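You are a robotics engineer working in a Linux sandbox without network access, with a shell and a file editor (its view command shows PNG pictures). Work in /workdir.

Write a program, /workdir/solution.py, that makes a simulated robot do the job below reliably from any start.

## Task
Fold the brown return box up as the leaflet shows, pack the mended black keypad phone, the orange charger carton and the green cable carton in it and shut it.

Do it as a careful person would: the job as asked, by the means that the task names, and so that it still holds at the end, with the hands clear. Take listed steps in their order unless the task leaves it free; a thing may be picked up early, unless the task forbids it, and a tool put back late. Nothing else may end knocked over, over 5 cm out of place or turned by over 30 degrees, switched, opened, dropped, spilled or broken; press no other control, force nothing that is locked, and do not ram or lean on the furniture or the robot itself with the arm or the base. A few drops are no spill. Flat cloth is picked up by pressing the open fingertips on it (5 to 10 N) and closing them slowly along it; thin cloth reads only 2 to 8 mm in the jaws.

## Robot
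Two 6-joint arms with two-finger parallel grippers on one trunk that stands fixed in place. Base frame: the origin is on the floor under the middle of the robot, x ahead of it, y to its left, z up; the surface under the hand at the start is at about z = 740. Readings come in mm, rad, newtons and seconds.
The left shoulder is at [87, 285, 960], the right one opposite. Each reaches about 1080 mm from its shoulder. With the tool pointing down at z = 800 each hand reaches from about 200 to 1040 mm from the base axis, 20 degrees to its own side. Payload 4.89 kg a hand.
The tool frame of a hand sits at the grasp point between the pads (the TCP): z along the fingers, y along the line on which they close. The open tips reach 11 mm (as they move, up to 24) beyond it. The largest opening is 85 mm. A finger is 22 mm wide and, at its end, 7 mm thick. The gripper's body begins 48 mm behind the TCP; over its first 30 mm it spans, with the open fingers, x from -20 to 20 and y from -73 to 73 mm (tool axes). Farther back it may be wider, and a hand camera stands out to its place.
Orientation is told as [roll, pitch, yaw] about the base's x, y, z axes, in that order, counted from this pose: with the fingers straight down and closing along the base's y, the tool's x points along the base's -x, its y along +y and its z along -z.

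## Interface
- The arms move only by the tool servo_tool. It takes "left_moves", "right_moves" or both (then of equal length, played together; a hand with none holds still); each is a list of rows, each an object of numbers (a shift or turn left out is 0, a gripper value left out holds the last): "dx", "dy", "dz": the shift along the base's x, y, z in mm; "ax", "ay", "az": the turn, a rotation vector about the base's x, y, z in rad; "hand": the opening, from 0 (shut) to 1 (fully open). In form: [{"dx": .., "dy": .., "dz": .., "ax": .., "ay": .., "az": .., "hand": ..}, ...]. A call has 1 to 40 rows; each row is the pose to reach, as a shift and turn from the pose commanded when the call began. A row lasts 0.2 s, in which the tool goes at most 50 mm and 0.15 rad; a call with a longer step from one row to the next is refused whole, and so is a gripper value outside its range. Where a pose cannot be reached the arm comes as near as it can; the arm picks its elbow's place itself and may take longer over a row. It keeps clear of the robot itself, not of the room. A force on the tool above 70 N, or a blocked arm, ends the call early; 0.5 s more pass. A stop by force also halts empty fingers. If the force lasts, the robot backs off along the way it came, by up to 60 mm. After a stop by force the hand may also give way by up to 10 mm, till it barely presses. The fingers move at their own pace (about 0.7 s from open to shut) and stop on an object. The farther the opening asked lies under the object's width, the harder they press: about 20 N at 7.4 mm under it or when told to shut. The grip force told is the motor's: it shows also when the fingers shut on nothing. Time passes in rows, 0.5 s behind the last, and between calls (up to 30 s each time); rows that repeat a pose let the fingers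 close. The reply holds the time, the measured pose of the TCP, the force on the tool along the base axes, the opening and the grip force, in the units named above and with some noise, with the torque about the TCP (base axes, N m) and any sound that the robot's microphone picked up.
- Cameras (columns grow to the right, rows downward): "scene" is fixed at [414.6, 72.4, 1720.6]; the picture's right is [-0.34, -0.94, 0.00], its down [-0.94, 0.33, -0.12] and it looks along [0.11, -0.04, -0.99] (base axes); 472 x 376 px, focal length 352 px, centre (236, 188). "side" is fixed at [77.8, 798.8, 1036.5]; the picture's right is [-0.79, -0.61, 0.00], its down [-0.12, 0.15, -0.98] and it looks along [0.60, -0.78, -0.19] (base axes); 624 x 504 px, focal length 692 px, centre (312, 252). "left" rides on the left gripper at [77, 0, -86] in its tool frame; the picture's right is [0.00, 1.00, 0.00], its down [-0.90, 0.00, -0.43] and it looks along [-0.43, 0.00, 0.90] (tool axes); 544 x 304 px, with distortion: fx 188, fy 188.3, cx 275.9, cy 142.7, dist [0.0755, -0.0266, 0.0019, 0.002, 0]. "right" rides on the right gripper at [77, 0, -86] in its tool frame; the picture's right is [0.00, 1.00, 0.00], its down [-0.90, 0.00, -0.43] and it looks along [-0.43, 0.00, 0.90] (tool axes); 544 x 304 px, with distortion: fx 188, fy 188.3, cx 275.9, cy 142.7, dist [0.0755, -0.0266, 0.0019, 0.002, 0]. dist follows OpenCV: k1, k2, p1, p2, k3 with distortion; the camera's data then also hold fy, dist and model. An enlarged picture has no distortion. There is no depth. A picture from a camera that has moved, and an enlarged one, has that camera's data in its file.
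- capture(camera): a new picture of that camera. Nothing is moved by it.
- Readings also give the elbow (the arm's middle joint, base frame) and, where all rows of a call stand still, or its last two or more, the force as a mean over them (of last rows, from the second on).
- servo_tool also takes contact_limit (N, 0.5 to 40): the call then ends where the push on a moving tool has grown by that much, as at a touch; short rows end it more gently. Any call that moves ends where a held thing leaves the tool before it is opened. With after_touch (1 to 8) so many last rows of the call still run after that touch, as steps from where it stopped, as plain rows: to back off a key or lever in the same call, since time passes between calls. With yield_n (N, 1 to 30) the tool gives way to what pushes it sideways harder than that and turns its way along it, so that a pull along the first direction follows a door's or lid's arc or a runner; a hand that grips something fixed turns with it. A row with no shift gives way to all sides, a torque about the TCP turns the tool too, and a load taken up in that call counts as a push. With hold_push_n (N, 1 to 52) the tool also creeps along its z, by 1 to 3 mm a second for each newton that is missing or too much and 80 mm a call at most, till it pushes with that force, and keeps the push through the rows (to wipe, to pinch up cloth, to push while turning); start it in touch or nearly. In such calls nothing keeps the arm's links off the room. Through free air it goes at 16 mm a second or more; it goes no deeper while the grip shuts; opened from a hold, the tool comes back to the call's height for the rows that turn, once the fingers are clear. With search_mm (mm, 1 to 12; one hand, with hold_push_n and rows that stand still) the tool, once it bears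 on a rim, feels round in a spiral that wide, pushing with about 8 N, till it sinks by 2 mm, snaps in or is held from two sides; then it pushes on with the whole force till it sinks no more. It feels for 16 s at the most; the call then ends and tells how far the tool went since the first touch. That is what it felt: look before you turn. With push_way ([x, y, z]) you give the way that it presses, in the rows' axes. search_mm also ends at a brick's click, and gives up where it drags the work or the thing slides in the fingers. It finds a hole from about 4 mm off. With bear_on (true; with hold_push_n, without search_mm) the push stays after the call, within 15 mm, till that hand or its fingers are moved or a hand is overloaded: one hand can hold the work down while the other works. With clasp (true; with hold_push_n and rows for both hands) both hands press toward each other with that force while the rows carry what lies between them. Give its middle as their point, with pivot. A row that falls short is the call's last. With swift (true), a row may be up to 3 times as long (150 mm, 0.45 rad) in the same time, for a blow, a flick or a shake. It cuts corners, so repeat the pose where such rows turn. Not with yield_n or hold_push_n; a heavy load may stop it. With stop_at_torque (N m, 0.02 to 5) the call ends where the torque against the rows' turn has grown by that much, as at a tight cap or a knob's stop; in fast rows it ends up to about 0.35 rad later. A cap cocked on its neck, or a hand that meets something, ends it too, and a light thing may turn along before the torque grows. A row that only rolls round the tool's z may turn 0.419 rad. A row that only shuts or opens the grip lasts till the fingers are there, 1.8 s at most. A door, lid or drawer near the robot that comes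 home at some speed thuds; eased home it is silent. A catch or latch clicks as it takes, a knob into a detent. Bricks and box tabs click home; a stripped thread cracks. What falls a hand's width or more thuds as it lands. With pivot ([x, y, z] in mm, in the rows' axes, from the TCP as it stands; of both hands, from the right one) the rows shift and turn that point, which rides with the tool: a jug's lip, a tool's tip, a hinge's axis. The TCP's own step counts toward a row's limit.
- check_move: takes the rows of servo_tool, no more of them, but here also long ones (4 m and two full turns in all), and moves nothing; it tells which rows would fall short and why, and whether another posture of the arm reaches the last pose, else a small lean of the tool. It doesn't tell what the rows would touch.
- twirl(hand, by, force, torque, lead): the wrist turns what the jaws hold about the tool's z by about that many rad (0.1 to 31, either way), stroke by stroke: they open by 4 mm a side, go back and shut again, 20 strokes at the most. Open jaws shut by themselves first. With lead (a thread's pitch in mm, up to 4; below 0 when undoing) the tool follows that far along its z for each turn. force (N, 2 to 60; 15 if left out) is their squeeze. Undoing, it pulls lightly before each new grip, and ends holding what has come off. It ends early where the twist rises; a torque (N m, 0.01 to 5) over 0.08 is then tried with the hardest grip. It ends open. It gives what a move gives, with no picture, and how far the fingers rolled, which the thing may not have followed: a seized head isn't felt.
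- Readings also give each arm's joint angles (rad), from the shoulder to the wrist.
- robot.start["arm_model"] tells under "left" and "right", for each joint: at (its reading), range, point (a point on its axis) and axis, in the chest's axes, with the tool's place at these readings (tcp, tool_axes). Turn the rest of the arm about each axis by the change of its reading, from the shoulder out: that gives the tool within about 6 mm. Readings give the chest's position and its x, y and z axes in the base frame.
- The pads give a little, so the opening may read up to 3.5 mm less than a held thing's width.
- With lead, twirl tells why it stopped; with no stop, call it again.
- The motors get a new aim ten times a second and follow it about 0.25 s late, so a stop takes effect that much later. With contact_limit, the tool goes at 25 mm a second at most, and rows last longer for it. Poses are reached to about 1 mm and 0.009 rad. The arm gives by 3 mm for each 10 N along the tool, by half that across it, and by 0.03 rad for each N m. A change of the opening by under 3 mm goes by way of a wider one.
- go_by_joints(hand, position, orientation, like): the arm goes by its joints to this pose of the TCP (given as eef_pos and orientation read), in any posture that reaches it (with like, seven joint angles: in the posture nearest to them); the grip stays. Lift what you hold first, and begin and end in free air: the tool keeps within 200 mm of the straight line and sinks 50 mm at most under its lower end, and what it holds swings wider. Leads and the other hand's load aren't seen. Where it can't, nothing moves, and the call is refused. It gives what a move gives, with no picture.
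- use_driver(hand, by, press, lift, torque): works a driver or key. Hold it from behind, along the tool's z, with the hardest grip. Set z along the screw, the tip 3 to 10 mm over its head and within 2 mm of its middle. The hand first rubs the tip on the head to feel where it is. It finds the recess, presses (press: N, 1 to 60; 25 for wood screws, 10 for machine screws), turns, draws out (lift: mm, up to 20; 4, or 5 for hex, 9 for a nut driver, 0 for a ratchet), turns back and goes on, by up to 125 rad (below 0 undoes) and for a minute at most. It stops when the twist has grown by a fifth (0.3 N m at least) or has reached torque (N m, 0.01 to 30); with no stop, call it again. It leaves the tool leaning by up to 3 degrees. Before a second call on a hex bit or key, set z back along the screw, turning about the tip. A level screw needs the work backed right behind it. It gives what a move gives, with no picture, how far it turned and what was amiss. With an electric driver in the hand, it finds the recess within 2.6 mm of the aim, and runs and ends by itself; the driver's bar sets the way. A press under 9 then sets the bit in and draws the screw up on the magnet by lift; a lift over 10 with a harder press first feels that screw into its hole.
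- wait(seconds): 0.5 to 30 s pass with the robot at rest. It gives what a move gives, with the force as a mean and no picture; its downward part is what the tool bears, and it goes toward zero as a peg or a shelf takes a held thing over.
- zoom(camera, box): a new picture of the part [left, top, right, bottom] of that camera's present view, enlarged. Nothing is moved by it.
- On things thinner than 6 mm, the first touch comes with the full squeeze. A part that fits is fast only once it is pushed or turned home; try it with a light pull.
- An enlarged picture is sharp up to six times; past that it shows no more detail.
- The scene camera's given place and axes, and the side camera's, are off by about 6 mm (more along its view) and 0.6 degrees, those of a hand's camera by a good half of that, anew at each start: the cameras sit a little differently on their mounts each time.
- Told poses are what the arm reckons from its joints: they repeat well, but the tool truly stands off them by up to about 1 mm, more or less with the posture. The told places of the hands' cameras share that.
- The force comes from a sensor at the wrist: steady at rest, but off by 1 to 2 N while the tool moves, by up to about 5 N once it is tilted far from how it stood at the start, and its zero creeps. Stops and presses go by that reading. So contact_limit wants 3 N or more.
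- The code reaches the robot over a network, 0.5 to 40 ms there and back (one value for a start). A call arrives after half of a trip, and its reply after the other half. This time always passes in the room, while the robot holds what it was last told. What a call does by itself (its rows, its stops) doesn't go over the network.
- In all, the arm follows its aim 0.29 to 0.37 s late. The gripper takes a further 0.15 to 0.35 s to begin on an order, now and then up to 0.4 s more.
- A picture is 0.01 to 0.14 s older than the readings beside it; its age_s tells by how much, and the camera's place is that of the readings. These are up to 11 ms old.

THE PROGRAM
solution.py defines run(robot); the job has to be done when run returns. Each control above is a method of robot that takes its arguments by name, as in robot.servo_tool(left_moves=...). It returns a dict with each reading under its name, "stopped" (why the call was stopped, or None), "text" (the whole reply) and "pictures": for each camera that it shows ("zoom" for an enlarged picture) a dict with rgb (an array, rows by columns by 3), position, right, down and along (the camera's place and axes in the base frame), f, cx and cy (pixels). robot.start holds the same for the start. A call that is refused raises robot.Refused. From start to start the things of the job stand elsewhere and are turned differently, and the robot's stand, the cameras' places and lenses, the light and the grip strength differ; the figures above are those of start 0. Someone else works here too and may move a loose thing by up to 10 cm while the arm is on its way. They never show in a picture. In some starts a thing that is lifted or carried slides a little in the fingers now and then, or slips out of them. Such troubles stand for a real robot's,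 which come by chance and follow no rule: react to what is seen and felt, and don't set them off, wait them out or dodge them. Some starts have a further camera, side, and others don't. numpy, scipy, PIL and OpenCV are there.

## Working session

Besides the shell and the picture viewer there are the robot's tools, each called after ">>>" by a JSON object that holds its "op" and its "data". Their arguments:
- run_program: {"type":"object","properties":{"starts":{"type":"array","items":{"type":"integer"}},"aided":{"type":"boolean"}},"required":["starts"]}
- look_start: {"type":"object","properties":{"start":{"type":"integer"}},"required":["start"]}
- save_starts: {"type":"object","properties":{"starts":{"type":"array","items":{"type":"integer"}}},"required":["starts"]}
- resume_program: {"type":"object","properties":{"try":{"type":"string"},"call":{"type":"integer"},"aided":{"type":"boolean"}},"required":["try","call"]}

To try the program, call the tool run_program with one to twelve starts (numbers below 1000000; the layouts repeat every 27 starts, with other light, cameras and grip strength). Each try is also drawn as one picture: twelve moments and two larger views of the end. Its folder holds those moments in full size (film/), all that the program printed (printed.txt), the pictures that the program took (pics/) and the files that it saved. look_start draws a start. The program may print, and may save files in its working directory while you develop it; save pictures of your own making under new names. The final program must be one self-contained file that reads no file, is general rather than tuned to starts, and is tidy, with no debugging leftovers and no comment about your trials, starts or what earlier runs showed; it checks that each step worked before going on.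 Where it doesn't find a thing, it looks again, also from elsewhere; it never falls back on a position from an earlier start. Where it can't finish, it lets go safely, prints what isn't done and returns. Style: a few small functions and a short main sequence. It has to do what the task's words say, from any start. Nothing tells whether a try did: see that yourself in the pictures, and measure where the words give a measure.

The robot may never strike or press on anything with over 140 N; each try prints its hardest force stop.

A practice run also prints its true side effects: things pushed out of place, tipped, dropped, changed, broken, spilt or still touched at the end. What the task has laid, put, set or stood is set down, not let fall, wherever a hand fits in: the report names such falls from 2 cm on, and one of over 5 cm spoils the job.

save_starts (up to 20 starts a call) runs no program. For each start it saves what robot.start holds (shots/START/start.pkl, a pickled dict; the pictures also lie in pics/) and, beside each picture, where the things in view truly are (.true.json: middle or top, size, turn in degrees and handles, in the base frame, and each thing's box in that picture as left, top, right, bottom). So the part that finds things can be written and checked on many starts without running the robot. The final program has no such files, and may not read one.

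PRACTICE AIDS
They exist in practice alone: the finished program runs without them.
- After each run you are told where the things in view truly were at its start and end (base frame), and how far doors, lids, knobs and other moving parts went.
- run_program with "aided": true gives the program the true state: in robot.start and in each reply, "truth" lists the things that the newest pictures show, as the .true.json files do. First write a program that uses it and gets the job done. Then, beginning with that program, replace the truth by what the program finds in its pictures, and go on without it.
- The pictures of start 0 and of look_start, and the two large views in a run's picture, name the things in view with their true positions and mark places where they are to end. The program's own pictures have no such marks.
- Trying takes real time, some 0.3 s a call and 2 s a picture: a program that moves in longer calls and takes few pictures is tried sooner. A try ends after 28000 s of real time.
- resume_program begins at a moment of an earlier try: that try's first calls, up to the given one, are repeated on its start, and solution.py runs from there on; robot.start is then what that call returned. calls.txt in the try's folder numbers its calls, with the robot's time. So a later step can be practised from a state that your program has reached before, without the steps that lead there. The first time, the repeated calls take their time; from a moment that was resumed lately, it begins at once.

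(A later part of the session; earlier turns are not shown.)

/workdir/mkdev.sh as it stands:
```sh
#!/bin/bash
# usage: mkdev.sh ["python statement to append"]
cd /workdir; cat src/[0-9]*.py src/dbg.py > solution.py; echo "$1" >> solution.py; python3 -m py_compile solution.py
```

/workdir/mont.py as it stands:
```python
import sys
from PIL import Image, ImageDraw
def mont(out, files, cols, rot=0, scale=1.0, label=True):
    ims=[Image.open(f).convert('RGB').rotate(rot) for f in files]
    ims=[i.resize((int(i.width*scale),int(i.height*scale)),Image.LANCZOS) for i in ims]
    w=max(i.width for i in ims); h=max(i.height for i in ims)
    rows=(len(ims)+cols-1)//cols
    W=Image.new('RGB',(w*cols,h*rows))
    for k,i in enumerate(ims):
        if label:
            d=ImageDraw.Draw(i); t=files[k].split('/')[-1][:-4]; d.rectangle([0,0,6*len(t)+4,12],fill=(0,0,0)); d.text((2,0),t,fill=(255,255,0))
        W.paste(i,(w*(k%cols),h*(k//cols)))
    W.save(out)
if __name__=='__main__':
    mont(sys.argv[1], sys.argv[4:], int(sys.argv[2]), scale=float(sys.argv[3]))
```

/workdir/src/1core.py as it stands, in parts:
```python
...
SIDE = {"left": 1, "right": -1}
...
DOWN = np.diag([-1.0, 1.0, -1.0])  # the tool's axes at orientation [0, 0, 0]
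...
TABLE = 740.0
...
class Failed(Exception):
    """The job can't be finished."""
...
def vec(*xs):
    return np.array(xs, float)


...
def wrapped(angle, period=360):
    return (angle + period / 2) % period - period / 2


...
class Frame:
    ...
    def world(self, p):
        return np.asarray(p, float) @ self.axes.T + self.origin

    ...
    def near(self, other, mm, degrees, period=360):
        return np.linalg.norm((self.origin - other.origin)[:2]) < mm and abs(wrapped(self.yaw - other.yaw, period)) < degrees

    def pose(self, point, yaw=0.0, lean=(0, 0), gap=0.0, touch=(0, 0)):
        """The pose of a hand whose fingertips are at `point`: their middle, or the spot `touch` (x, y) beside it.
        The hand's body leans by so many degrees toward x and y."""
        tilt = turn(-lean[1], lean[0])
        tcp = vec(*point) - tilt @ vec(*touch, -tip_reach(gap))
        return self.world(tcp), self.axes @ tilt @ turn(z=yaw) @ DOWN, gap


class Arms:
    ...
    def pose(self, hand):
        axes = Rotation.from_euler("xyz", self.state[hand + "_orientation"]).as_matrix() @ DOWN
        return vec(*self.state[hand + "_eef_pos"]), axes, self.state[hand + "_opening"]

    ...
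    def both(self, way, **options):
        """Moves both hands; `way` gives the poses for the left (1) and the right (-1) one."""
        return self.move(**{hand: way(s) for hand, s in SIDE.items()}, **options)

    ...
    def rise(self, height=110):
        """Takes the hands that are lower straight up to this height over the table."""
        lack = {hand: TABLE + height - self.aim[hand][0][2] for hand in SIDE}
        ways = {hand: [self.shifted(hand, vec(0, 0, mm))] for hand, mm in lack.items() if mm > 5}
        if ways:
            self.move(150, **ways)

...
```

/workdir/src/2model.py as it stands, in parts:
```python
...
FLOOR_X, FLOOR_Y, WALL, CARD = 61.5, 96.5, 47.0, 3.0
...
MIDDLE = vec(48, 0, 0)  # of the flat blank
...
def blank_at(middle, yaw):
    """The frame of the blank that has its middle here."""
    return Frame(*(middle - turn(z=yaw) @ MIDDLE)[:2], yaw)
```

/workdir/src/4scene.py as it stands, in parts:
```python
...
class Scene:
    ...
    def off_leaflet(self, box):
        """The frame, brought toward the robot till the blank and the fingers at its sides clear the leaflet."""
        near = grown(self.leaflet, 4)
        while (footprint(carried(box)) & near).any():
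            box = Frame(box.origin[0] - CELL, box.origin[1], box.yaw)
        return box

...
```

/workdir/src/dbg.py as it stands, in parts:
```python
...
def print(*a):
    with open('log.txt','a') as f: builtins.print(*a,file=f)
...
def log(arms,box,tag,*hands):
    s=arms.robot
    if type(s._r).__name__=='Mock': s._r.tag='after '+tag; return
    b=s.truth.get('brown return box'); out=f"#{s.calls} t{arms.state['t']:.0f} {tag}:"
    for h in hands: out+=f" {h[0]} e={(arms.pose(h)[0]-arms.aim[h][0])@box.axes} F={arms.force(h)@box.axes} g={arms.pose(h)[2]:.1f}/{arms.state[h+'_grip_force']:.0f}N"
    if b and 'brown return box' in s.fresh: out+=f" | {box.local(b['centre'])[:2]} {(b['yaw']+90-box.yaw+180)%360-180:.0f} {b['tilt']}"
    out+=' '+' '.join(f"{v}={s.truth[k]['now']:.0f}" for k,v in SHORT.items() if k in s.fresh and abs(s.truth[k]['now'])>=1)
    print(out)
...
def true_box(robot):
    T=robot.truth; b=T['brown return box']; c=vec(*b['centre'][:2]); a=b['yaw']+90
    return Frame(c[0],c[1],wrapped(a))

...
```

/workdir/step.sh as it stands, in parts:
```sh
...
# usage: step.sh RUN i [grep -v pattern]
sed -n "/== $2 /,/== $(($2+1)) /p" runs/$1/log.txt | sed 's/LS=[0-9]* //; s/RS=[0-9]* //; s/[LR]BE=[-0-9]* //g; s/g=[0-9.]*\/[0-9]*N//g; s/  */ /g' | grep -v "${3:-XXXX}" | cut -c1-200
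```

```bash
cd /workdir && for s in 44 62; do grep '^#' runs/068_start$s/log.txt | sed 's/g=0.0\///g' | cut -c1-170; echo; done; python3 mont.py pics/m.png 2 1 runs/068_start44/v_*.png runs/068_start62/v_*.png
```

```text
#26 t32 gripped: r e=[ 0.3 -0.   0.7] F=[-0.3 -1.   3.6] g=69.1/39N | [236.2  36.7] 98 0 
#29 t38 set down: r e=[0. 0. 0.] F=[ 0.4 -0.1  1.4] g=69.1/38N | [ 77.1 279.3] 161 0 
#35 t48 z6: l e=[ 0.4 -0.2 -0.3] F=[0.  0.3 0.3] 32N r e=[0.3 0.6 0.5] F=[-0.5  0.7  0.5] 30N | [-0.6 -1.1] 1 0 
#37 t50 z2: l e=[ 0.3 -0.1 -0.2] F=[-0.1  0.7  0.5] 32N r e=[0.1 0.7 0.4] F=[-0.3 -0.1  1. ] 30N | [-0.6 -1.1] 1 0 
#39 t52 z1: l e=[ 0.3 -0.1 -0.1] F=[-0.4  0.8  0.3] 32N r e=[-0.2  0.6  0.3] F=[-0.1  0.4 -0.2] 30N | [-0.6 -1.1] 1 0 
#41 t54 z0: l e=[ 0.4  0.  -0.1] F=[ 0.2  1.  -0.1] 32N r e=[0.1 0.4 0.4] F=[-0.   0.7  0.6] 30N | [-0.6 -1.1] 1 0 
#43 t56 z-1: l e=[0.4 0.  0.8] F=[0.6 0.6 2.7] 32N r e=[-0.   0.6  0.5] F=[-0.   0.4 -0.1] 30N | [-0.6 -1.1] 1 0 
#45 t58 z-2: l e=[0.4 0.  1.8] F=[1.  0.1 5.8] 32N r e=[-0.   0.6  1.5] F=[-0.3  0.9  2.9] 30N | [-0.6 -1.1] 1 0 
#47 t60 z-3: l e=[0.4 0.  2.8] F=[ 1.2 -0.2  8.6] 32N r e=[-0.   0.6  2.5] F=[0.3 0.9 4.9] 30N | [-0.6 -1.1] 1 0 
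#50 t63 z-1.5 c1: l e=[ 0.5 -0.7  1.2] F=[ 0.3 -1.9  3.5] 33N r e=[0.3 0.4 0.9] F=[-1.1  3.   4. ] 30N | [-0.6 -1.1] 1 0 
#52 t65 z-1.5 c-1: l e=[ 0.6 -0.7  1.3] F=[-0.1 -2.1  3.9] 32N r e=[0.6 0.4 0.9] F=[-0.4  2.5  4. ] 30N | [-0.6 -1.1] 1 0 
#54 t67 z-1.5 c-2.5: l e=[ 0.7 -1.   1.1] F=[-0.4 -3.5  3.5] 32N r e=[0.6 0.9 0.9] F=[-0.7  4.9  4.2] 30N | [-1.1  0.3] 1 0 
#56 t69 z-1.5 c-4.5: l e=[ 0.7 -2.4  1.3] F=[-0.5 -8.2  4.5] 32N r e=[0.6 2.4 0.9] F=[0.1 8.8 4. ] 29N | [-1.1  0.3] 1 0 
#58 t71 z-1.5 c-6.5: l e=[ 0.8 -3.5  1.3] F=[ -0.1 -12.    5. ] 32N r e=[0.4 4.2 0.8] F=[-0.  11.8  4.1] 30N | [-1.1  0.3] 1 0 
#62 t75 z-0.5 c1: l e=[ 0.1 -0.2  0.3] F=[-0.3  0.1 -0.3] 32N r e=[0.6 0.8 0. ] F=[-0.2  0.1 -0.3] 30N | [-0.2 -0.2] 1 0 
#64 t77 z-0.5 c-1: l e=[ 0.3 -0.1  0.3] F=[ 0.1  0.2 -0.3] 32N r e=[ 0.8  0.8 -0.1] F=[ 0.  -0.2 -0.3] 30N | [-0.2 -0.2] 1 0 
#66 t79 z-0.5 c-2.5: l e=[ 0.1 -0.6  0.3] F=[ 0.5 -3.1  0.3] 32N r e=[0.7 1.1 0.1] F=[0.4 3.  0.3] 30N | [-0.2 -0.2] 1 0 
#68 t81 z-0.5 c-4.5: l e=[ 0.4 -2.   0.5] F=[ 0.4 -7.3  0.3] 32N r e=[0.6 2.7 0.2] F=[0.  7.5 0.9] 30N | [-1.1  0.3] 1 0 
#70 t83 z-0.5 c-6.5: l e=[ 0.2 -3.   0.5] F=[  0.3 -10.3   1.1] 32N r e=[0.4 4.6 0.2] F=[-0.3 11.1  0.5] 30N | [-1.1  0.3] 1 0 
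#78 t88 z0.5 c1: l e=[-0.1 -0.1 -0.1] F=[ 0.2  0.7 -0.1] 32N r e=[0.5 0.4 0.2] F=[-0.4  0.4  0. ] 30N | [-1.1  0.3] 1 0 
#80 t90 z0.5 c-1: l e=[-0.   0.1 -0.1] F=[0.1 0.  0.1] 32N r e=[0.4 0.4 0.2] F=[-0.1  0.   0.3] 29N | [-1.1  0.3] 1 0 
#82 t92 z0.5 c-2.5: l e=[-0.3 -0.1  0. ] F=[ 0.3 -2.1 -0.4] 32N r e=[0.2 0.5 1.1] F=[0.2 1.9 3. ] 30N | [-1.1  0.3] 1 0 
#84 t94 z0.5 c-4.5: l e=[-0.4 -0.4  1.9] F=[ 0.9 -2.3  4.3] 32N r e=[-0.2  1.1  1.5] F=[-0.4  2.7  3.3] 30N | [-1.1  0.3] 1 0 
#86 t96 z0.5 c-6.5: l e=[-0.9 -0.7  1.7] F=[ 0.7 -2.8  5.4] 32N r e=[0.4 0.8 1.6] F=[0.3 2.6 4.4] 30N | [-1.1  0.3] 1 0 

#26 t33 gripped: r e=[-0.2 -0.2  0.5] F=[-0.5  0.2  0.6] g=45.1/20N | [-184.2  180.6] 17 0 
#29 t39 set down: r e=[0. 0. 0.] F=[0.7 0.4 1.1] g=45.1/20N | [156. 211.] -66 0 
#35 t50 z6: l e=[ 0.1 -0.1  0.2] F=[-0.4 -1.1  1. ] 20N r e=[-0.3  0.6  0. ] F=[0.  0.3 0.7] 20N | [0.1 1.4] 0 0 
#37 t52 z2: l e=[ 0.  -0.3  0. ] F=[ 0.3 -1.9  1.7] 20N r e=[-0.5  0.9  0.4] F=[0.1 0.2 0.4] 20N | [0.1 1.4] 0 0 
#39 t54 z1: l e=[ 0.2 -0.2  0. ] F=[ 0.1 -0.4  2. ] 20N r e=[-0.3  0.7  0.3] F=[-0.1 -0.2  0.8] 20N | [0.1 1.4] 0 0 
#41 t56 z0: l e=[ 0.  -0.3 -0.1] F=[-0.4 -0.8  1.3] 20N r e=[-0.3  1.   0.4] F=[-0.1  0.3  0.9] 20N | [0.1 1.4] 0 0 
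#43 t58 z-1: l e=[ 0.2 -0.1 -0.1] F=[ 0.2 -1.1  1.1] 20N r e=[-0.3  1.   1.4] F=[-0.1 -0.4  3.3] 20N | [0.1 1.4] 0 0 
#45 t60 z-2: l e=[ 0.3 -0.2  0.7] F=[ 0.5 -0.2  2.7] 20N r e=[-0.3  1.1  2.4] F=[ 0.2 -0.8  5.8] 20N | [0.1 1.4] 0 0 
#47 t62 z-3: l e=[ 0.3 -0.2  1.6] F=[ 0.2 -0.6  5.2] 20N r e=[-0.3  1.1  3.3] F=[ 0.  -1.2  8.2] 20N | [0.1 1.4] 0 0 
#50 t65 z-1.5 c1: l e=[ 0.3 -0.4  0.7] F=[ 0.3 -0.3  0.5] 20N r e=[-0.3 -0.2  2. ] F=[-0.6 -4.2  7.3] 20N | [0.1 1.4] 0 0 
#52 t67 z-1.5 c-1: l e=[ 0.4 -0.3  0.6] F=[-0.3 -0.4 -0.2] 20N r e=[-0.5 -0.1  2. ] F=[ 0.4 -4.4  8.1] 20N | [-0.3  0.5] 0 0 
#54 t69 z-1.5 c-2.5: l e=[-0.3  0.6  0.3] F=[0.2 1.4 1.6] 20N r e=[-0.4 -0.9  2. ] F=[ 0.3 -5.5  8.7] 20N | [-0.3  0.5] 0 0 
#56 t71 z-1.5 c-4.5: l e=[-0.3  1.8  0.8] F=[-0.1  4.6 -0.1] 20N r e=[-0.5 -2.5  2. ] F=[ -0.2 -11.2   9.5] 20N | [-0.7 -0.4] 0 0 
#58 t73 z-1.5 c-6.5: l e=[-0.5  3.6  0.7] F=[0.  9.3 0.8] 20N r e=[-0.4 -3.4  2.1] F=[  0.2 -16.2  10.9] 20N | [-0.3  0.5] 0 0 
#62 t78 z-0.5 c1: l e=[-0.2  0.1  0.7] F=[-0.1 -0.7  0.2] 20N r e=[-0.3 -0.4  0.9] F=[ 0.2 -2.7  5.1] 21N | [-0.3  0.5] 0 0 
#64 t80 z-0.5 c-1: l e=[-0.  -0.4  0. ] F=[0.3 0.3 1. ] 20N r e=[-0.6 -1.   1. ] F=[ 0.6 -3.   5.3] 20N | [-0.3  0.5] 0 0 
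#66 t82 z-0.5 c-2.5: l e=[0.4 0.2 1.3] F=[-0.8  1.   3.1] 20N r e=[-0.6 -0.7  1.1] F=[ 0.3 -4.   5.1] 20N | [-0.3  0.5] 0 0 
#68 t84 z-0.5 c-4.5: l e=[0.5 0.5 1.9] F=[-0.5  1.9  3.8] 20N r e=[-0.4 -1.4  1. ] F=[-0.2 -6.4  5.9] 20N | [0.1 1.4] 0 0 
#70 t86 z-0.5 c-6.5: l e=[0.  0.7 2. ] F=[-0.5  1.9  4.1] 15N r e=[-0.3 -1.4  1. ] F=[ 0.5 -6.6  5.9] 20N | [-0.4  2.7] 0 0 
#78 t91 z0.5 c1: l e=[0.6 0.5 1.2] F=[-0.   1.   3.7] 15N r e=[-0.1  0.2  0. ] F=[ 0.1 -0.2  0. ] 20N | [ 0.  11.3] 0 0 
#80 t92 z0.5 c-1: l e=[0.3 0.5 1.1] F=[-0.   1.2  3.6] 15N r e=[-0.6  0.2  0.3] F=[0.1 0.1 0.1] 20N | [0.1 9. ] 0 0 
#82 t94 z0.5 c-2.5: l e=[0.3 0.2 1.1] F=[-0.5  0.6  4.3] 15N r e=[-0.9  0.3  0.2] F=[ 0.  -0.2  0.1] 20N | [0.3 6.8] 0 0 
#84 t96 z0.5 c-4.5: l e=[0.3 0.3 1. ] F=[0.  0.5 3.1] 15N r e=[-0.2 -0.1  0.3] F=[0.  0.3 0.4] 20N | [0.4 4.6] 0 0 
#86 t98 z0.5 c-6.5: l e=[0.2 0.4 1.1] F=[-0.2  1.3  3.9] 15N r e=[-0.1 -0.2  0.3] F=[ 0.4 -2.5  0.5] 19N | [0.4 4.6] 0 0 
```

```bash
cd /workdir && tail -16 runs/067_start44/calls.txt | cut -c1-200; cat src/6fold.py | head -120
```

```text
122 210.3 s servo_tool
123 213.0 s servo_tool
124 216.1 s servo_tool
125 217.1 s wait
126 217.1 s capture
127 217.1 s capture
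128 220.6 s servo_tool
129 222.9 s servo_tool
130 224.0 s servo_tool
131 225.9 s servo_tool
132 227.2 s servo_tool
133 228.5 s servo_tool
134 233.0 s servo_tool
135 234.0 s wait
136 234.0 s capture
137 234.0 s capture


# ---------------------------------------------------------------- folding

class Flap:
    """A flap whose crease lies on the table, and the hand that pushes it with the narrow side of its shut fingers."""

    def __init__(self, scene, hand, crease, out, width):
        self.arms, self.box, self.hand = scene.arms, scene.box, hand
        self.crease, self.out, self.width = vec(*crease), vec(*out), width

    def at(self, away, z, lean=0.0):
        return self.box.pose((*(self.crease + away * self.out), z), -90 * self.out[1], lean * self.out, touch=-11 * self.out)

    def arc(self, angle, radius, z=0.0, lean=0.0):
        return self.at(*polar(radius, angle) + (0, z), lean)

    def go(self, *poses, **options):
        self.arms.go(self.hand, *poses, **options)

    def hold(self, spot, yaw, lean, depth=6):
        """The other hand presses the card to the table at this spot, and this one comes down beside the flap."""
        holder, at = OTHER[self.hand], lambda z: self.box.pose((*spot, z), yaw, lean)
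        self.arms.move(**{holder: [at(90)], self.hand: [self.at(self.width + 10, 90)]})
        self.arms.go(holder, at(45), at(12), speed=120)
        self.arms.go(holder, *map(at, (9, 7, 5, 3, 0, -depth)), speed=25)
        log(self.arms, self.box, 'hold', holder)
        require(self.arms.force(holder)[2] > 8, "the card isn't held down")
        self.go(self.at(self.width + 10, 6))

    def catch(self, push):
        """Sets the fingertips on the table and presses them on the edge. Returns how far out and how high they are."""
        rest = self.arms.force(self.hand)
        self.go(self.at(self.width + 8, -3), speed=6)
        low = max(self.arms.pose(self.hand)[0][2] - self.at(0, 0)[0][2] - 0.3, -1.5)  # they may be beyond the table's edge
        self.go(self.at(self.width + 8, low))
        reach = self.width - push / 2.5
        for _ in range(4):
            self.go(self.at(reach, low), speed=25)
            felt = (self.arms.force(self.hand) - rest) @ self.box.axes[:, :2] @ self.out
            log(self.arms, self.box, f'edge low={low:.1f} reach={reach-self.width:.1f} push={felt:.1f}', self.hand)
            reach += (felt - push) / 2.5
            if felt > 0.7 * push:
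                return reach, low
        raise Missed("the flap's edge wasn't felt")

    def lift(self, push, lean=20):
        """Lifts the flat flap by friction on its edge, far enough for it to stay off the table."""
        reach, low = self.catch(push)
        self.go(*[self.arc(angle, reach, low, lean * np.clip((angle - 20) / 30, 0, 1)) for angle in range(0, 56, 5)], speed=40)
        log(self.arms, self.box, 'lifted', self.hand)
        self.go(self.arc(45, self.width + 2, 0, lean / 2), self.arc(30, self.width + 8),
                self.at(self.width + 10, 12), self.at(self.width + 10, 6), speed=100)

    def fold(self, most, seconds=0):
        """Gets under the lifted flap and folds it far past the upright, since it springs back."""
        over = lambda angle: self.arc(angle, self.width - 9, 2.5)
        self.go(*[self.arc(angle, self.width - 1.5, -9) for angle in (25, 35, 45, 60, 75, 90)],
                *map(over, range(105, most - 14, 10)), speed=60)
        for angle in (most - 10, most):
            if self.arms.force(self.hand)[2] < 22:
                self.go(over(angle), speed=40)
            log(self.arms, self.box, f'over {angle}', self.hand)
        if seconds:
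            self.arms.wait(seconds)
        self.go(*map(over, range(most - 15, 100, -15)), self.arc(80, self.width - 4), self.arc(55, self.width + 6),
                self.at(self.width, 90), speed=120)


def fold_side(scene, hand):
    s = SIDE[hand]
    side = Flap(scene, hand, (0, s * FLOOR_Y), (0, s), WALL)
    side.hold((0, -42 * s), 90 * s, (0, -20 * s))
    if scene.folds.get(hand + " side", 0) < 15:
        side.lift(10)
    side.fold(165, 3)


def fold_ears(scene, hand):
    """Sweeps the fingers round the creases of a side's ears, low down, and then sets that side upright again."""
    arms, box, s = scene.arms, scene.box, SIDE[hand]
    Flap(scene, hand, (0, s * FLOOR_Y), (0, s), WALL).hold((0, -42 * s), 90 * s, (0, -20 * s))

    def at(end, angle, z=9.0, clear=0.0):
        c, n = polar(1, angle)
        off, lean = 1.5 + 11 * abs(n) + 7 * abs(c) + clear, np.interp(angle, [60, 150], [1, 0])
        return box.pose((end * (EAR_X + 30 * c + off * n), s * (99 - 30 * n + off * c), z), 0, ((7 + end) * lean, 20 * s * lean))
    for end in (1, -1):
        arms.go(hand, at(end, 0, 90, 48))
        arms.go(hand, at(end, 0, 9, 48), at(end, 0, 9, 20), *[at(end, angle) for angle in np.linspace(0, 165, 10)], speed=110)
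        log(arms, box, 'ear swept', hand)
        arms.go(hand, *[at(end, angle) for angle in (140, 115, 90, 70, 70)], at(end, 70, 40), at(end, 70, 90), speed=200)
    beside = lambda y, z: box.pose((0, s * y, z), 0, (0, 12 * s), touch=(0, -7 * s))
    arms.go(hand, beside(125, 90))
    arms.go(hand, beside(125, 30), beside(110, 30), beside(FLOOR_Y + 1, 30), beside(FLOOR_Y + 1, 30), speed=110)
    log(arms, box, 'nudged', hand)
    arms.go(hand, beside(115, 30), beside(120, 90))


def at_front(box, *points, edge=1, lean=0):
    """Poses of the right hand that bring its fingertips' far (1) or near (-1) edge to these points (x, z)."""
    return [box.pose((x, -42, z), 0, (lean, -15), touch=(11 * edge, 0)) for x, z in points]


def fold_front(scene):
    front = Flap(scene, "right", (-FLOOR_X, -24), (-1, 0), FRONT)
    front.hold((15, -5), -90, (20, 15), 9)
    if scene.folds.get("front wall", 0) < 35:
        roll_front(front, flat=scene.folds.get("inner wall", 0) < 15)
    else:
        raise_rolled_front(scene.arms, scene.box)
    push_tabs(scene.arms, scene.box)


def roll_front(front, flat):
    """Raises the front wall, rolls its top and the inner wall over the ears and gets behind the inner wall's edge."""
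    along = partial(at_front, front.box)
    if flat:
        reach, low = front.catch(6)
        curl = [(0.5, 5), (1.5, 10), (3, 16), (7, 25), (15, 36), (28, 45)]
```

View /workdir/pics/m.png

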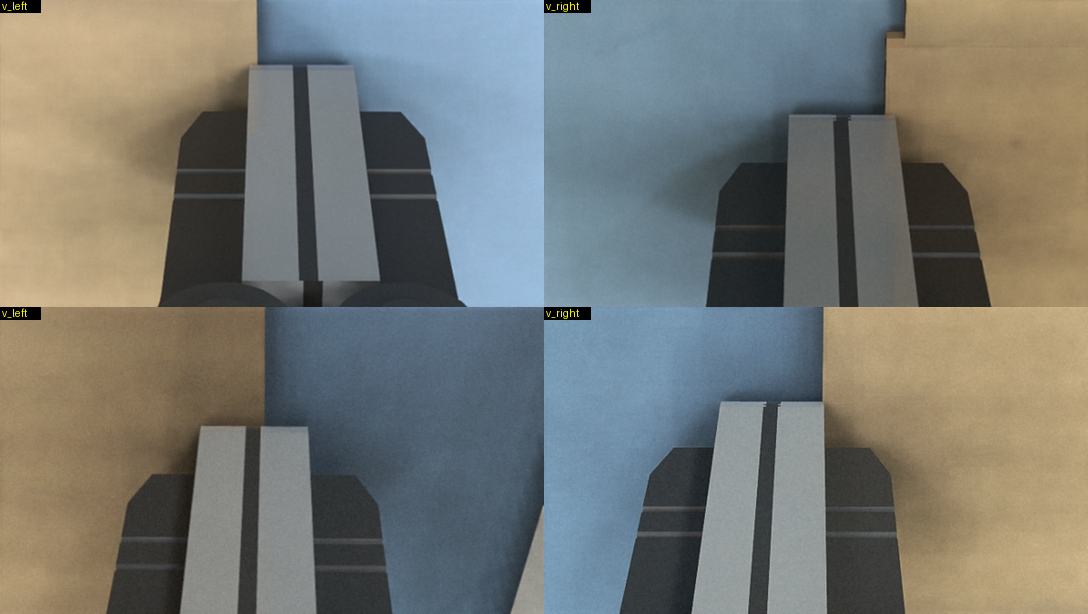

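```bash
cd /workdir && cat > dev/c2.py <<'EOF'
LAST=-1
def carry_blank(scene, way, flip):
    arms = scene.arms
    def at(frame, s, clear, z):
        point = (38, flip * s * (FLOOR_Y + WALL + clear), z)
        lean = np.clip((335 - frame.world(point)[0]) / 5, 0, 10) * frame.axes[0, :2]
        return frame.pose(point, 90 - 90 * flip, lean, touch=(0, -7 * flip * s))
    def aside(frame, s):
        return vec(at(frame, s, 0, 0)[0][0], frame.world(MIDDLE)[1] + 140 * s, TABLE + 160), DOWN, 0
    box=scene.box
    arms.both(lambda s: [aside(box, s)])
    arms.both(lambda s: [at(box, s, 10, 80)])
    home=box
    for k,(name,dz,speed,sq) in enumerate([('drag',-1,150,-4.5)]*4+[('lift',3.5,150,-4.5)]*2+[('drag',-1,80,-3.5)]*2):
        try:
            arms.both(lambda s: [at(box, s, 10, 6)])
            arms.both(lambda s: [at(box, s, 10, -3)], speed=6)
            low={s: max(arms.pose(h)[0][2]-at(box,s,10,0)[0][2],-1.5) for h,s in SIDE.items()}
            arms.both(lambda s: [at(box, s, 10, low[s]-1),at(box, s, sq, low[s]-1)], speed=25)
            log(arms, box, f'{name}{speed} low {low[1]:.1f} {low[-1]:.1f} squeezed', 'left', 'right')
            path=way if k%2==0 else way[::-1]
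            arms.both(lambda s: [at(frame, s, sq, low[s]+dz) for frame in [box, box, *path, path[-1], path[-1]]] + [at(path[-1], s, sq, low[s]+min(dz,0.5))], speed=speed)
            log(arms, path[-1], '   carried', 'left', 'right')
            arms.both(lambda s: [at(path[-1], s, clear, z) for clear, z in ((8, 1), (8, 1), (12, 20))])
        except Missed as why:
            print('trouble',why); arms.rise(40)
        box=true_box(arms.robot)
        if not box.near(path[-1],15,8): print('LOST'); break
        arms.both(lambda s: [at(box, s, 10, 20)])
    raise Failed('dev')
EOF
./mkdev.sh "$(cat dev/c2.py)"
```

```text
(no output)
```

>>> {"op": "run_program", "data": {"starts": [44,62,8,11], "aided": true}}

```text
start 44: the program ran to its end; ended at 78 s after 55 calls; force stops 3, the hardest at 70 N; side effects: return box right side is still touched; return box left side is still touched; picture: runs/069_start44/film.png
truly, at the start (base frame, mm): brown return box middle [559.0, 204.0, 741.0], turned 116.0 degrees; mended black keypad phone middle [458.0, -139.0, 748.0], turned -157.0 degrees; brown return box inside top [558.0, 203.0, 743.0], turned 116.0 degrees; orange charger carton middle [546.0, -104.0, 752.0], turned 174.0 degrees; green cable carton middle [667.0, -9.0, 749.0], turned 17.0 degrees; brown return box right front ear middle [586.0, 350.0, 741.0], turned to -0.0 degrees (shut 90.0, open 0.0); brown return box right side middle [507.0, 312.0, 741.0], turned to 0.0 degrees (shut 90.0, open 0.0); brown return box wall top middle [660.0, 253.0, 741.0], turned to -0.0 degrees (shut 90.0, open 0.0); brown return box inner wall middle [684.0, 264.0, 741.0], turned to 0.0 degrees (shut 90.0, open 0.0); brown return box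 front wall middle [636.0, 241.0, 741.0], turned to -0.0 degrees (shut 90.0, open 0.0); brown return box right back ear middle [431.0, 275.0, 741.0], turned to 0.0 degrees (shut 90.0, open 0.0); brown return box left lid wing middle [456.0, 32.0, 741.0], turned to 0.0 degrees (shut 90.0, open 0.0); brown return box left back ear middle [535.0, 59.0, 741.0], turned to 0.0 degrees (shut 90.0, open 0.0); teal port panel middle [657.0, 637.0, 760.0], turned -90.0 degrees; yellow polishing cloth middle [453.0, -372.0, 760.0], its own corners [[527.0, -321.0, 741.0], [510.0, -414.0, 743.0], [388.0, -448.0, 741.0], [474.0, -309.0, 750.0]], 24% lying open; brown return box back wall middle [483.0, 167.0, 741.0], turned to -0.0 degrees (shut 90.0, open 0.0)
truly, at the end (base frame, mm): brown return box middle [551.0, 224.0, 828.0], turned 153.0 degrees; mended black keypad phone middle [458.0, -139.0, 748.0], turned -157.0 degrees; brown return box inside top [550.0, 223.0, 829.0], turned 153.0 degrees; orange charger carton middle [546.0, -104.0, 752.0], turned 174.0 degrees; green cable carton middle [699.0, -50.0, 749.0], turned -45.0 degrees; brown return box right side middle [444.0, 280.0, 827.0], turned to 0.0 degrees (shut 90.0, open 0.0); brown return box left side middle [658.0, 169.0, 829.0], turned to 0.0 degrees (shut 90.0, open 0.0); brown return box left back ear middle [618.0, 94.0, 828.0], turned to 0.1 degrees (shut 90.0, open 0.0); brown return box right back ear middle [405.0, 204.0, 827.0], turned to 0.2 degrees (shut 90.0, open 0.0); brown return box right front ear middle [485.0, 357.0, 828.0], turned to 0.1 degrees (shut 90.0, open 0.0); brown return box left front ear middle [698.0, 247.0, 829.0], turned to 0.1 degrees (shut 90.0, open 0.0); brown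 return box left lid wing middle [571.0, 25.0, 827.0], turned to 0.1 degrees (shut 90.0, open 0.0); brown return box right lid wing middle [377.0, 126.0, 826.0], turned to 0.0 degrees (shut 90.0, open 0.0); brown return box back wall middle [512.0, 149.0, 828.0], turned to -0.4 degrees (shut 90.0, open 0.0); brown return box front wall middle [590.0, 300.0, 828.0], turned to 0.1 degrees (shut 90.0, open 0.0); brown return box lid middle [475.0, 78.0, 827.0], turned to 0.0 degrees (shut 90.0, open 0.0)
truly, parts that move: brown return box right front ear turns from 90 (shut) to 0 (open) degrees: -0 at the start, -0 to 0.1 on the way, 0.1 at the end; brown return box right side turns from 90 (shut) to 0 (open) degrees: 0 at the start, 0 to 0 on the way, 0 at the end; brown return box wall top turns from 90 (shut) to 0 (open) degrees: -0 at the start, -0 to -0 on the way, -0 at the end; brown return box inner wall turns from 90 (shut) to 0 (open) degrees: 0 at the start, 0 to 0 on the way, 0 at the end; brown return box front wall turns from 90 (shut) to 0 (open) degrees: -0 at the start, -0 to 0.1 on the way, 0.1 at the end; brown return box right back ear turns from 90 (shut) to 0 (open) degrees: 0 at the start, 0 to 0.2 on the way, 0.2 at the end; brown return box left lid wing turns from 90 (shut) to 0 (open) degrees: 0 at the start, 0 to 0.1 on the way, 0.1 at the end; brown return box left back ear turns from 90 (shut) to 0 (open) degrees: 0 at the start, 0 to 0.1 on the way, 0.1 at the end

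start 62: the program ran to its end; ended at 89 s after 57 calls; force stops 2, the hardest at 70 N; side effects: return box right side is still touched; return box left side is still touched; picture: runs/069_start62/film.png
truly, at the start (base frame, mm): brown return box middle [627.0, 10.0, 741.0], turned -156.0 degrees; mended black keypad phone middle [471.0, -195.0, 748.0], turned -172.0 degrees; brown return box inside top [627.0, 9.0, 743.0], turned -156.0 degrees; orange charger carton middle [565.0, -313.0, 752.0], turned -147.0 degrees; green cable carton middle [684.0, -317.0, 749.0], turned 14.0 degrees; brown return box inner wall middle [571.0, 137.0, 741.0], turned to -0.0 degrees (shut 90.0, open 0.0); brown return box wall top middle [582.0, 113.0, 741.0], turned to -0.0 degrees (shut 90.0, open 0.0); brown return box front wall middle [592.0, 89.0, 741.0], turned to -0.0 degrees (shut 90.0, open 0.0); brown return box left front ear middle [701.0, 139.0, 741.0], turned to -0.0 degrees (shut 90.0, open 0.0); brown return box right front ear middle [482.0, 42.0, 741.0], turned to -0.0 degrees (shut 90.0, open 0.0); brown return box left side middle [737.0, 59.0, 741.0], turned to 0.0 degrees (shut 90.0, open 0.0); brown return box right side middle [516.0, -38.0, 741.0], turned to 0.0 degrees (shut 90.0, open 0.0); green bench cloth middle [724.0, -526.0, 765.0], its own corners [[644.0, -511.0, 755.0], [642.0, -586.0, 745.0], [688.0, -568.0, 767.0], [749.0, -416.0, 741.0]], 22% lying open; yellow polishing cloth middle [503.0, -522.0, 760.0], its own corners [[578.0, -471.0, 741.0], [560.0, -563.0, 743.0], [438.0, -597.0, 741.0], [525.0, -459.0, 750.0]], 24% lying open; brown return box back wall middle [661.0, -68.0, 741.0], turned to -0.0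 degrees (shut 90.0, open 0.0); brown return box left back ear middle [770.0, -19.0, 741.0], turned to 0.0 degrees (shut 90.0, open 0.0)
truly, at the end (base frame, mm): brown return box middle [558.0, 25.0, 828.0], turned -123.0 degrees; mended black keypad phone middle [469.0, -202.0, 748.0], turned -90.0 degrees; brown return box inside top [559.0, 24.0, 829.0], turned -123.0 degrees; orange charger carton middle [565.0, -313.0, 752.0], turned -147.0 degrees; green cable carton middle [684.0, -317.0, 749.0], turned 14.0 degrees; brown return box left side middle [623.0, 125.0, 828.0], turned to -0.0 degrees (shut 90.0, open 0.0); brown return box right side middle [492.0, -76.0, 827.0], turned to -0.0 degrees (shut 90.0, open 0.0); brown return box right back ear middle [563.0, -122.0, 827.0], turned to 0.2 degrees (shut 90.0, open 0.0); brown return box left back ear middle [694.0, 78.0, 828.0], turned to 0.2 degrees (shut 90.0, open 0.0); brown return box left front ear middle [550.0, 173.0, 828.0], turned to 0.0 degrees (shut 90.0, open 0.0); brown return box right front ear middle [419.0, -28.0, 828.0], turned to 0.1 degrees (shut 90.0, open 0.0); brown return box right lid wing middle [638.0, -159.0, 826.0], turned to 0.2 degrees (shut 90.0, open 0.0); brown return box left lid wing middle [758.0, 24.0, 827.0], turned to 0.1 degrees (shut 90.0, open 0.0); brown return box back wall middle [629.0, -22.0, 827.0], turned to -0.4 degrees (shut 90.0, open 0.0); brown return box front wall middle [486.0, 71.0, 828.0], turned to 0.1 degrees (shut 90.0, open 0.0); brown return box lid middle [696.0, -66.0, 826.0], turned to -0.0 degrees (shut 90.0, open 0.0)
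truly, parts that move: brown return box inner wall turns from 90 (shut) to 0 (open) degrees: -0 at the start, -0 to -0 on the way, -0 at the end; brown return box wall top turns from 90 (shut) to 0 (open) degrees: -0 at the start, -0 to -0 on the way, -0 at the end; brown return box front wall turns from 90 (shut) to 0 (open) degrees: -0 at the start, -0 to 0.1 on the way, 0.1 at the end; brown return box left front ear turns from 90 (shut) to 0 (open) degrees: -0 at the start, -0 to -0 on the way, 0 at the end; brown return box right front ear turns from 90 (shut) to 0 (open) degrees: -0 at the start, -0 to 0.1 on the way, 0.1 at the end; brown return box left side turns from 90 (shut) to 0 (open) degrees: 0 at the start, 0 to 0 on the way, -0 at the end; brown return box right side turns from 90 (shut) to 0 (open) degrees: 0 at the start, 0 to 0 on the way, -0 at the end; brown return box back wall turns from 90 (shut) to 0 (open) degrees: -0 at the start, -0.4 to -0 on the way, -0.4 at the end

start 8: the program ran to its end; ended at 64 s after 45 calls; force stops 2, the hardest at 70 N; side effects: return box right side is still touched; return box left side is still touched; picture: runs/069_start8/film.png
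truly, at the start (base frame, mm): brown return box middle [627.0, 10.0, 741.0], turned -156.0 degrees; mended black keypad phone middle [471.0, -195.0, 748.0], turned -172.0 degrees; brown return box inside top [627.0, 9.0, 743.0], turned -156.0 degrees; orange charger carton middle [565.0, -313.0, 752.0], turned -147.0 degrees; green cable carton middle [684.0, -317.0, 749.0], turned 14.0 degrees; brown return box front wall middle [592.0, 89.0, 741.0], turned to -0.0 degrees (shut 90.0, open 0.0); brown return box wall top middle [582.0, 113.0, 741.0], turned to -0.0 degrees (shut 90.0, open 0.0); brown return box inner wall middle [571.0, 137.0, 741.0], turned to -0.0 degrees (shut 90.0, open 0.0); brown return box left front ear middle [701.0, 139.0, 741.0], turned to -0.0 degrees (shut 90.0, open 0.0); brown return box right front ear middle [482.0, 42.0, 741.0], turned to -0.0 degrees (shut 90.0, open 0.0); brown return box left side middle [737.0, 59.0, 741.0], turned to 0.0 degrees (shut 90.0, open 0.0); yellow polishing cloth middle [503.0, -522.0, 760.0], its own corners [[578.0, -471.0, 741.0], [560.0, -563.0, 743.0], [438.0, -597.0, 741.0], [525.0, -459.0, 750.0]], 24% lying open; brown return box right side middle [516.0, -38.0, 741.0], turned to 0.0 degrees (shut 90.0, open 0.0); brown return box back wall middle [661.0, -68.0, 741.0], turned to -0.0 degrees (shut 90.0, open 0.0); brown return box left back ear middle [770.0, -19.0, 741.0], turned to 0.0 degrees (shut 90.0, open 0.0); brown return box right lid wing middle [594.0, -187.0, 741.0], turned to 0.0 degrees (shut 90.0, open 0.0)
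truly, at the end (base frame, mm): brown return box middle [526.0, 31.0, 827.0], turned -108.0 degrees; mended black keypad phone middle [471.0, -198.0, 748.0], turned -90.0 degrees; brown return box inside top [528.0, 30.0, 829.0], turned -108.0 degrees; orange charger carton middle [565.0, -313.0, 752.0], turned -147.0 degrees; green cable carton middle [684.0, -317.0, 749.0], turned 14.0 degrees; brown return box right side middle [489.0, -83.0, 827.0], turned to 0.1 degrees (shut 90.0, open 0.0); brown return box left side middle [564.0, 145.0, 827.0], turned to -0.1 degrees (shut 90.0, open 0.0); brown return box left back ear middle [644.0, 118.0, 827.0], turned to 0.1 degrees (shut 90.0, open 0.0); brown return box right back ear middle [569.0, -110.0, 827.0], turned to 0.1 degrees (shut 90.0, open 0.0); brown return box right front ear middle [406.0, -56.0, 827.0], turned to 0.1 degrees (shut 90.0, open 0.0); brown return box left front ear middle [481.0, 172.0, 827.0], turned to 0.1 degrees (shut 90.0, open 0.0); brown return box left lid wing middle [720.0, 82.0, 827.0], turned to 0.0 degrees (shut 90.0, open 0.0); brown return box right lid wing middle [652.0, -126.0, 826.0], turned to 0.1 degrees (shut 90.0, open 0.0); brown return box back wall middle [607.0, 4.0, 827.0], turned to -0.4 degrees (shut 90.0, open 0.0); brown return box front wall middle [445.0, 57.0, 827.0], turned to 0.1 degrees (shut 90.0, open 0.0); brown return box lid middle [683.0, -21.0, 826.0], turned to 0.1 degrees (shut 90.0, open 0.0)
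truly, parts that move: brown return box front wall turns from 90 (shut) to 0 (open) degrees: -0 at the start, -0.3 to 0.1 on the way, 0.1 at the end; brown return box wall top turns from 90 (shut) to 0 (open) degrees: -0 at the start, -0 to -0 on the way, -0 at the end; brown return box inner wall turns from 90 (shut) to 0 (open) degrees: -0 at the start, -0 to -0 on the way, -0 at the end; brown return box left front ear turns from 90 (shut) to 0 (open) degrees: -0 at the start, -0 to 0.1 on the way, 0.1 at the end; brown return box right front ear turns from 90 (shut) to 0 (open) degrees: -0 at the start, -0.1 to 0.1 on the way, 0.1 at the end; brown return box left side turns from 90 (shut) to 0 (open) degrees: 0 at the start, -0.1 to 0 on the way, -0.1 at the end; brown return box right side turns from 90 (shut) to 0 (open) degrees: 0 at the start, 0 to 0.1 on the way, 0.1 at the end; brown return box back wall turns from 90 (shut) to 0 (open) degrees: -0 at the start, -0.4 to -0 on the way, -0.4 at the end

start 11: the program ran to its end; ended at 35 s after 28 calls; force stops 0; side effects: none; picture: runs/069_start11/film.png
truly, at the start (base frame, mm): brown return box middle [549.0, -36.0, 741.0], turned -113.0 degrees; mended black keypad phone middle [422.0, -226.0, 748.0], turned -98.0 degrees; brown return box inside top [550.0, -37.0, 743.0], turned -113.0 degrees; orange charger carton middle [609.0, -283.0, 752.0], turned 24.0 degrees; green cable carton middle [704.0, -288.0, 749.0], turned 130.0 degrees; yellow polishing cloth middle [453.0, -522.0, 760.0], its own corners [[528.0, -471.0, 741.0], [510.0, -563.0, 743.0], [388.0, -597.0, 741.0], [475.0, -459.0, 750.0]], 24% lying open; green bench cloth middle [674.0, -526.0, 765.0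], its own corners [[594.0, -511.0, 755.0], [592.0, -586.0, 745.0], [638.0, -568.0, 767.0], [699.0, -416.0, 741.0]], 22% lying open; small white spray middle [618.0, -705.0, 798.0], turned -90.0 degrees; brown return box left side middle [595.0, 75.0, 741.0], turned to 0.0 degrees (shut 90.0, open 0.0); brown return box left front ear middle [515.0, 108.0, 741.0], turned to -0.0 degrees (shut 90.0, open 0.0); brown return box front wall middle [470.0, -3.0, 741.0], turned to -0.0 degrees (shut 90.0, open 0.0); brown return box left back ear middle [673.0, 42.0, 741.0], turned to 0.0 degrees (shut 90.0, open 0.0); brown return box wall top middle [445.0, 7.0, 741.0], turned to -0.0 degrees (shut 90.0, open 0.0); brown return box back wall middle [627.0, -69.0, 741.0], turned to -0.0 degrees (shut 90.0, open 0.0); brown return box inner wall middle [421.0, 18.0, 741.0], turned to -0.0 degrees (shut 90.0, open 0.0); purple wipes packet middle [513.0, -760.0, 776.0], turned -90.0 degrees
truly, at the end (base frame, mm): brown return box middle [547.0, 17.0, 742.0], turned -100.0 degrees; mended black keypad phone middle [422.0, -226.0, 748.0], turned -98.0 degrees; brown return box inside top [549.0, 17.0, 743.0], turned -100.0 degrees; orange charger carton middle [609.0, -283.0, 752.0], turned 24.0 degrees; green cable carton middle [704.0, -288.0, 749.0], turned 130.0 degrees; brown return box right side middle [526.0, -101.0, 742.0], turned to -0.0 degrees (shut 90.0, open 0.0); brown return box right back ear middle [609.0, -116.0, 742.0], turned to 0.2 degrees (shut 90.0, open 0.0); brown return box left side middle [569.0, 135.0, 742.0], turned to -0.0 degrees (shut 90.0, open 0.0); brown return box left front ear middle [483.0, 151.0, 742.0], turned to 0.1 degrees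 (shut 90.0, open 0.0); brown return box left back ear middle [652.0, 120.0, 742.0], turned to 0.0 degrees (shut 90.0, open 0.0); brown return box right front ear middle [440.0, -85.0, 742.0], turned to 0.3 degrees (shut 90.0, open 0.0); brown return box right lid wing middle [693.0, -120.0, 742.0], turned to 0.0 degrees (shut 90.0, open 0.0); brown return box back wall middle [631.0, 2.0, 742.0], turned to 0.0 degrees (shut 90.0, open 0.0); brown return box front wall middle [463.0, 33.0, 742.0], turned to 0.0 degrees (shut 90.0, open 0.0); brown return box lid middle [710.0, -12.0, 742.0], turned to -0.0 degrees (shut 90.0, open 0.0); brown return box left lid wing middle [732.0, 95.0, 742.0], turned to 0.0 degrees (shut 90.0, open 0.0)
truly, parts that move: brown return box left side turns from 90 (shut) to 0 (open) degrees: 0 at the start, 0 to 0 on the way, -0 at the end; brown return box left front ear turns from 90 (shut) to 0 (open) degrees: -0 at the start, -0 to 0.1 on the way, 0.1 at the end; brown return box front wall turns from 90 (shut) to 0 (open) degrees: -0 at the start, -0 to -0 on the way, 0 at the end; brown return box left back ear turns from 90 (shut) to 0 (open) degrees: 0 at the start, 0 to 0 on the way, 0 at the end; brown return box wall top turns from 90 (shut) to 0 (open) degrees: -0 at the start, -0 to -0 on the way, 0 at the end; brown return box back wall turns from 90 (shut) to 0 (open) degrees: -0 at the start, -0 to -0 on the way, 0 at the end; brown return box inner wall turns from 90 (shut) to 0 (open) degrees: -0 at the start, -0 to -0 on the way, -0 at the end; brown return box right back ear turns from 90 (shut) to 0 (open) degrees: 0 at the start, 0 to 0.2 on the way, 0.2 at the end
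```

```bash
cd /workdir && for s in 44 62 8 11; do grep 'squeezed\|carried\|trouble\|LOST' runs/069_start$s/log.txt | sed 's/g=0.0\/[0-9]*N//g' | cut -c1-180; echo; done
```

```text
#36 t50 drag150 low -0.2 -0.5 squeezed: l e=[ 0.2 -2.2  1. ] F=[ 0.7 -7.6  4.7]  r e=[-0.1  2.1  0.8] F=[-0.   9.4  3.1]  | [-1.   0.3] 0 0 
#37 t54    carried: l e=[-0.5 -2.5  1. ] F=[-3.1 -7.1  6.6]  r e=[-0.1  1.5  1. ] F=[1.4 8.2 1.7]  | [-1.2  0.2] -0 0 
trouble stopped in row 4 (left hand): the force on the tool passed its limit at 70 N (the readings are from after the stop); the commanded pose is now the measured one
trouble stopped in row 4 (left hand): the force on the tool passed its limit at 70 N (the readings are from after the stop); the commanded pose is now the measured one
#52 t73 drag150 low -0.4 -0.7 squeezed: l e=[ 0.1 -2.9  1.3] F=[-2.  -8.8  6.5]  r e=[0.1 1.9 1.1] F=[-0.5  7.7  2.4]  | [0. 0.] 0 0 
trouble stopped in row 8 (left hand): the force on the tool passed its limit at 70 N (the readings are from after the stop); the commanded pose is now the measured one
LOST

#36 t51 drag150 low -1.5 0.5 squeezed: l e=[-0.4  1.9  1.5] F=[-0.   5.7  2.7]  r e=[ 0.3 -2.6  1. ] F=[ 1.3 -9.2  6.1]  | [-0.7 -0.5] 0 0 
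trouble stopped in row 18 (right hand): the force on the tool passed its limit at 70 N (the readings are from after the stop); the commanded pose is now the measured one
#42 t62 drag150 low -0.9 0.6 squeezed: l e=[1.  1.7 1.1] F=[-0.7  8.4  4.9]  r e=[ 0.2 -2.7  0.9] F=[  0.1 -10.8   4.6]  | [0. 0.] 0 0 
#43 t66    carried: l e=[1.  2.5 0.7] F=[-0.5  7.1  1.4]  r e=[-0.3 -1.8  1. ] F=[ 2.3 -6.8  5.1]  | [-1.2  0.8] 0 0 
#48 t73 drag150 low -1.2 0.3 squeezed: l e=[0.7 2.4 1. ] F=[0.2 5.3 1.4]  r e=[-0.4 -2.1  1. ] F=[  0.3 -10.6   7.4]  | [0. 0.] 0 0 
#49 t78    carried: l e=[0.9 1.8 1.4] F=[0.3 7.2 2.4]  r e=[-0.2 -2.6  1.3] F=[-3.5 -9.4  7.4]  | [ 0. -0.] 0 0 
#54 t84 drag150 low -1.1 0.4 squeezed: l e=[0.9 1.6 1.4] F=[-1.9  9.6  3.3]  r e=[ 0.4 -2.3  1. ] F=[-0.3 -9.4  4.5]  | [1. 0.] 0 0 
trouble stopped in row 11 (left hand): the force on the tool passed its limit at 70 N (the readings are from after the stop); the commanded pose is now the measured one
LOST

#36 t50 drag150 low -0.2 -0.2 squeezed: l e=[-0.8  2.6  1.1] F=[-0.5  8.1  0.1]  r e=[-0.1 -2.9  0.9] F=[  1.2 -11.5   6.3]  | [ 1.  -0.6] 0 0 
trouble stopped in row 17 (right hand): the force on the tool passed its limit at 70 N (the readings are from after the stop); the commanded pose is now the measured one
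#42 t60 drag150 low -0.4 -0.1 squeezed: l e=[0.5 2.7 1.2] F=[-1.5  9.5  4.1]  r e=[-0.3 -2.7  0.7] F=[ -0.2 -10.3   4.6]  | [0. 0.] 0 0 
trouble stopped in row 8 (left hand): the force on the tool passed its limit at 70 N (the readings are from after the stop); the commanded pose is now the measured one
LOST

#25 t30 drag150 low -0.5 -0.2 squeezed: l e=[0.  2.3 1.3] F=[-1.3  9.   2.6]  r e=[-0.1 -2.7  1.2] F=[ 0.7 -8.7  5.6]  | [ 0.3 -0. ] -0 0 
#26 t33    carried: l e=[-0.6  0.2  1.1] F=[ 0.6 -1.2  2.1]  r e=[0.5 0.  3.9] F=[ 0.4 -3.3 10.6]  | [ 26. -11.] -10 0 
LOST
```

```bash
cd /workdir && cat > dev/c2.py <<'EOF'
LAST=-1
def carry_blank(scene, way, flip):
    arms = scene.arms
    def at(frame, s, clear, z):
        point = (38, flip * s * (FLOOR_Y + WALL + clear), z)
        lean = np.clip((335 - frame.world(point)[0]) / 5, 0, 10) * frame.axes[0, :2]
        return frame.pose(point, 90 - 90 * flip, lean, touch=(0, -7 * flip * s))
    def aside(frame, s):
        return vec(at(frame, s, 0, 0)[0][0], frame.world(MIDDLE)[1] + 140 * s, TABLE + 160), DOWN, 0
    def between(a,b):
        p,q=a.world(MIDDLE),b.world(MIDDLE); d=wrapped(b.yaw-a.yaw); n=int(max(np.linalg.norm(q-p)/25,abs(d)/6))+2
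        return [scene.off_leaflet(blank_at(p+t*(q-p),a.yaw+t*d)) for t in np.linspace(0,1,n)]
    box=scene.box
    arms.both(lambda s: [aside(box, s)])
    arms.both(lambda s: [at(box, s, 10, 80)])
    ends=[way[-1],way[0]]
    for k,(dz,speed,sq) in enumerate(VARIANTS):
        path=between(box,ends[k%2])
        try:
            arms.both(lambda s: [at(box, s, 4, 7)])
            arms.both(lambda s: [at(box, s, 4, -3)], speed=6)
            low={s: max(arms.pose(h)[0][2]-at(box,s,4,0)[0][2],-1.5) for h,s in SIDE.items()}
            arms.both(lambda s: [at(box, s, 4, low[s]-0.7),at(box, s, sq, low[s]-0.7)], speed=12)
            log(arms, box, f'dz{dz} v{speed} sq{sq} low {low[1]:.1f} {low[-1]:.1f} squeezed', 'left', 'right')
            arms.both(lambda s: [at(box, s, sq, low[s]+dz)], speed=12)
            arms.both(lambda s: [at(frame, s, sq, low[s]+dz) for frame in [*path, path[-1]]], speed=speed)
            log(arms, path[-1], f'   carried z={arms.robot.truth["brown return box"]["centre"][2]}', 'left', 'right')
            arms.both(lambda s: [at(path[-1], s, sq, low[s]+1.5)], speed=25)
            arms.both(lambda s: [at(path[-1], s, clear, z) for clear, z in ((8, 2), (8, 2), (12, 20))])
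        except Missed as why:
            print('trouble',why[:60]); box=true_box(arms.robot); arms.both(lambda s: [at(box, s, 10, 6),at(box, s, 10, 6),at(box, s, 10, 20)])
        box=true_box(arms.robot)
        if not box.near(path[-1],6,3): print('LOST')
        arms.both(lambda s: [at(box, s, 10, 20)])
    raise Failed('dev')
VARIANTS=[(6,150,-4.5)]*4+[(6,80,-4.5)]*2+[(6,150,-3)]*2+[(6,150,-6.5)]*2
EOF
./mkdev.sh "$(cat dev/c2.py)"
```

```text
(no output)
```

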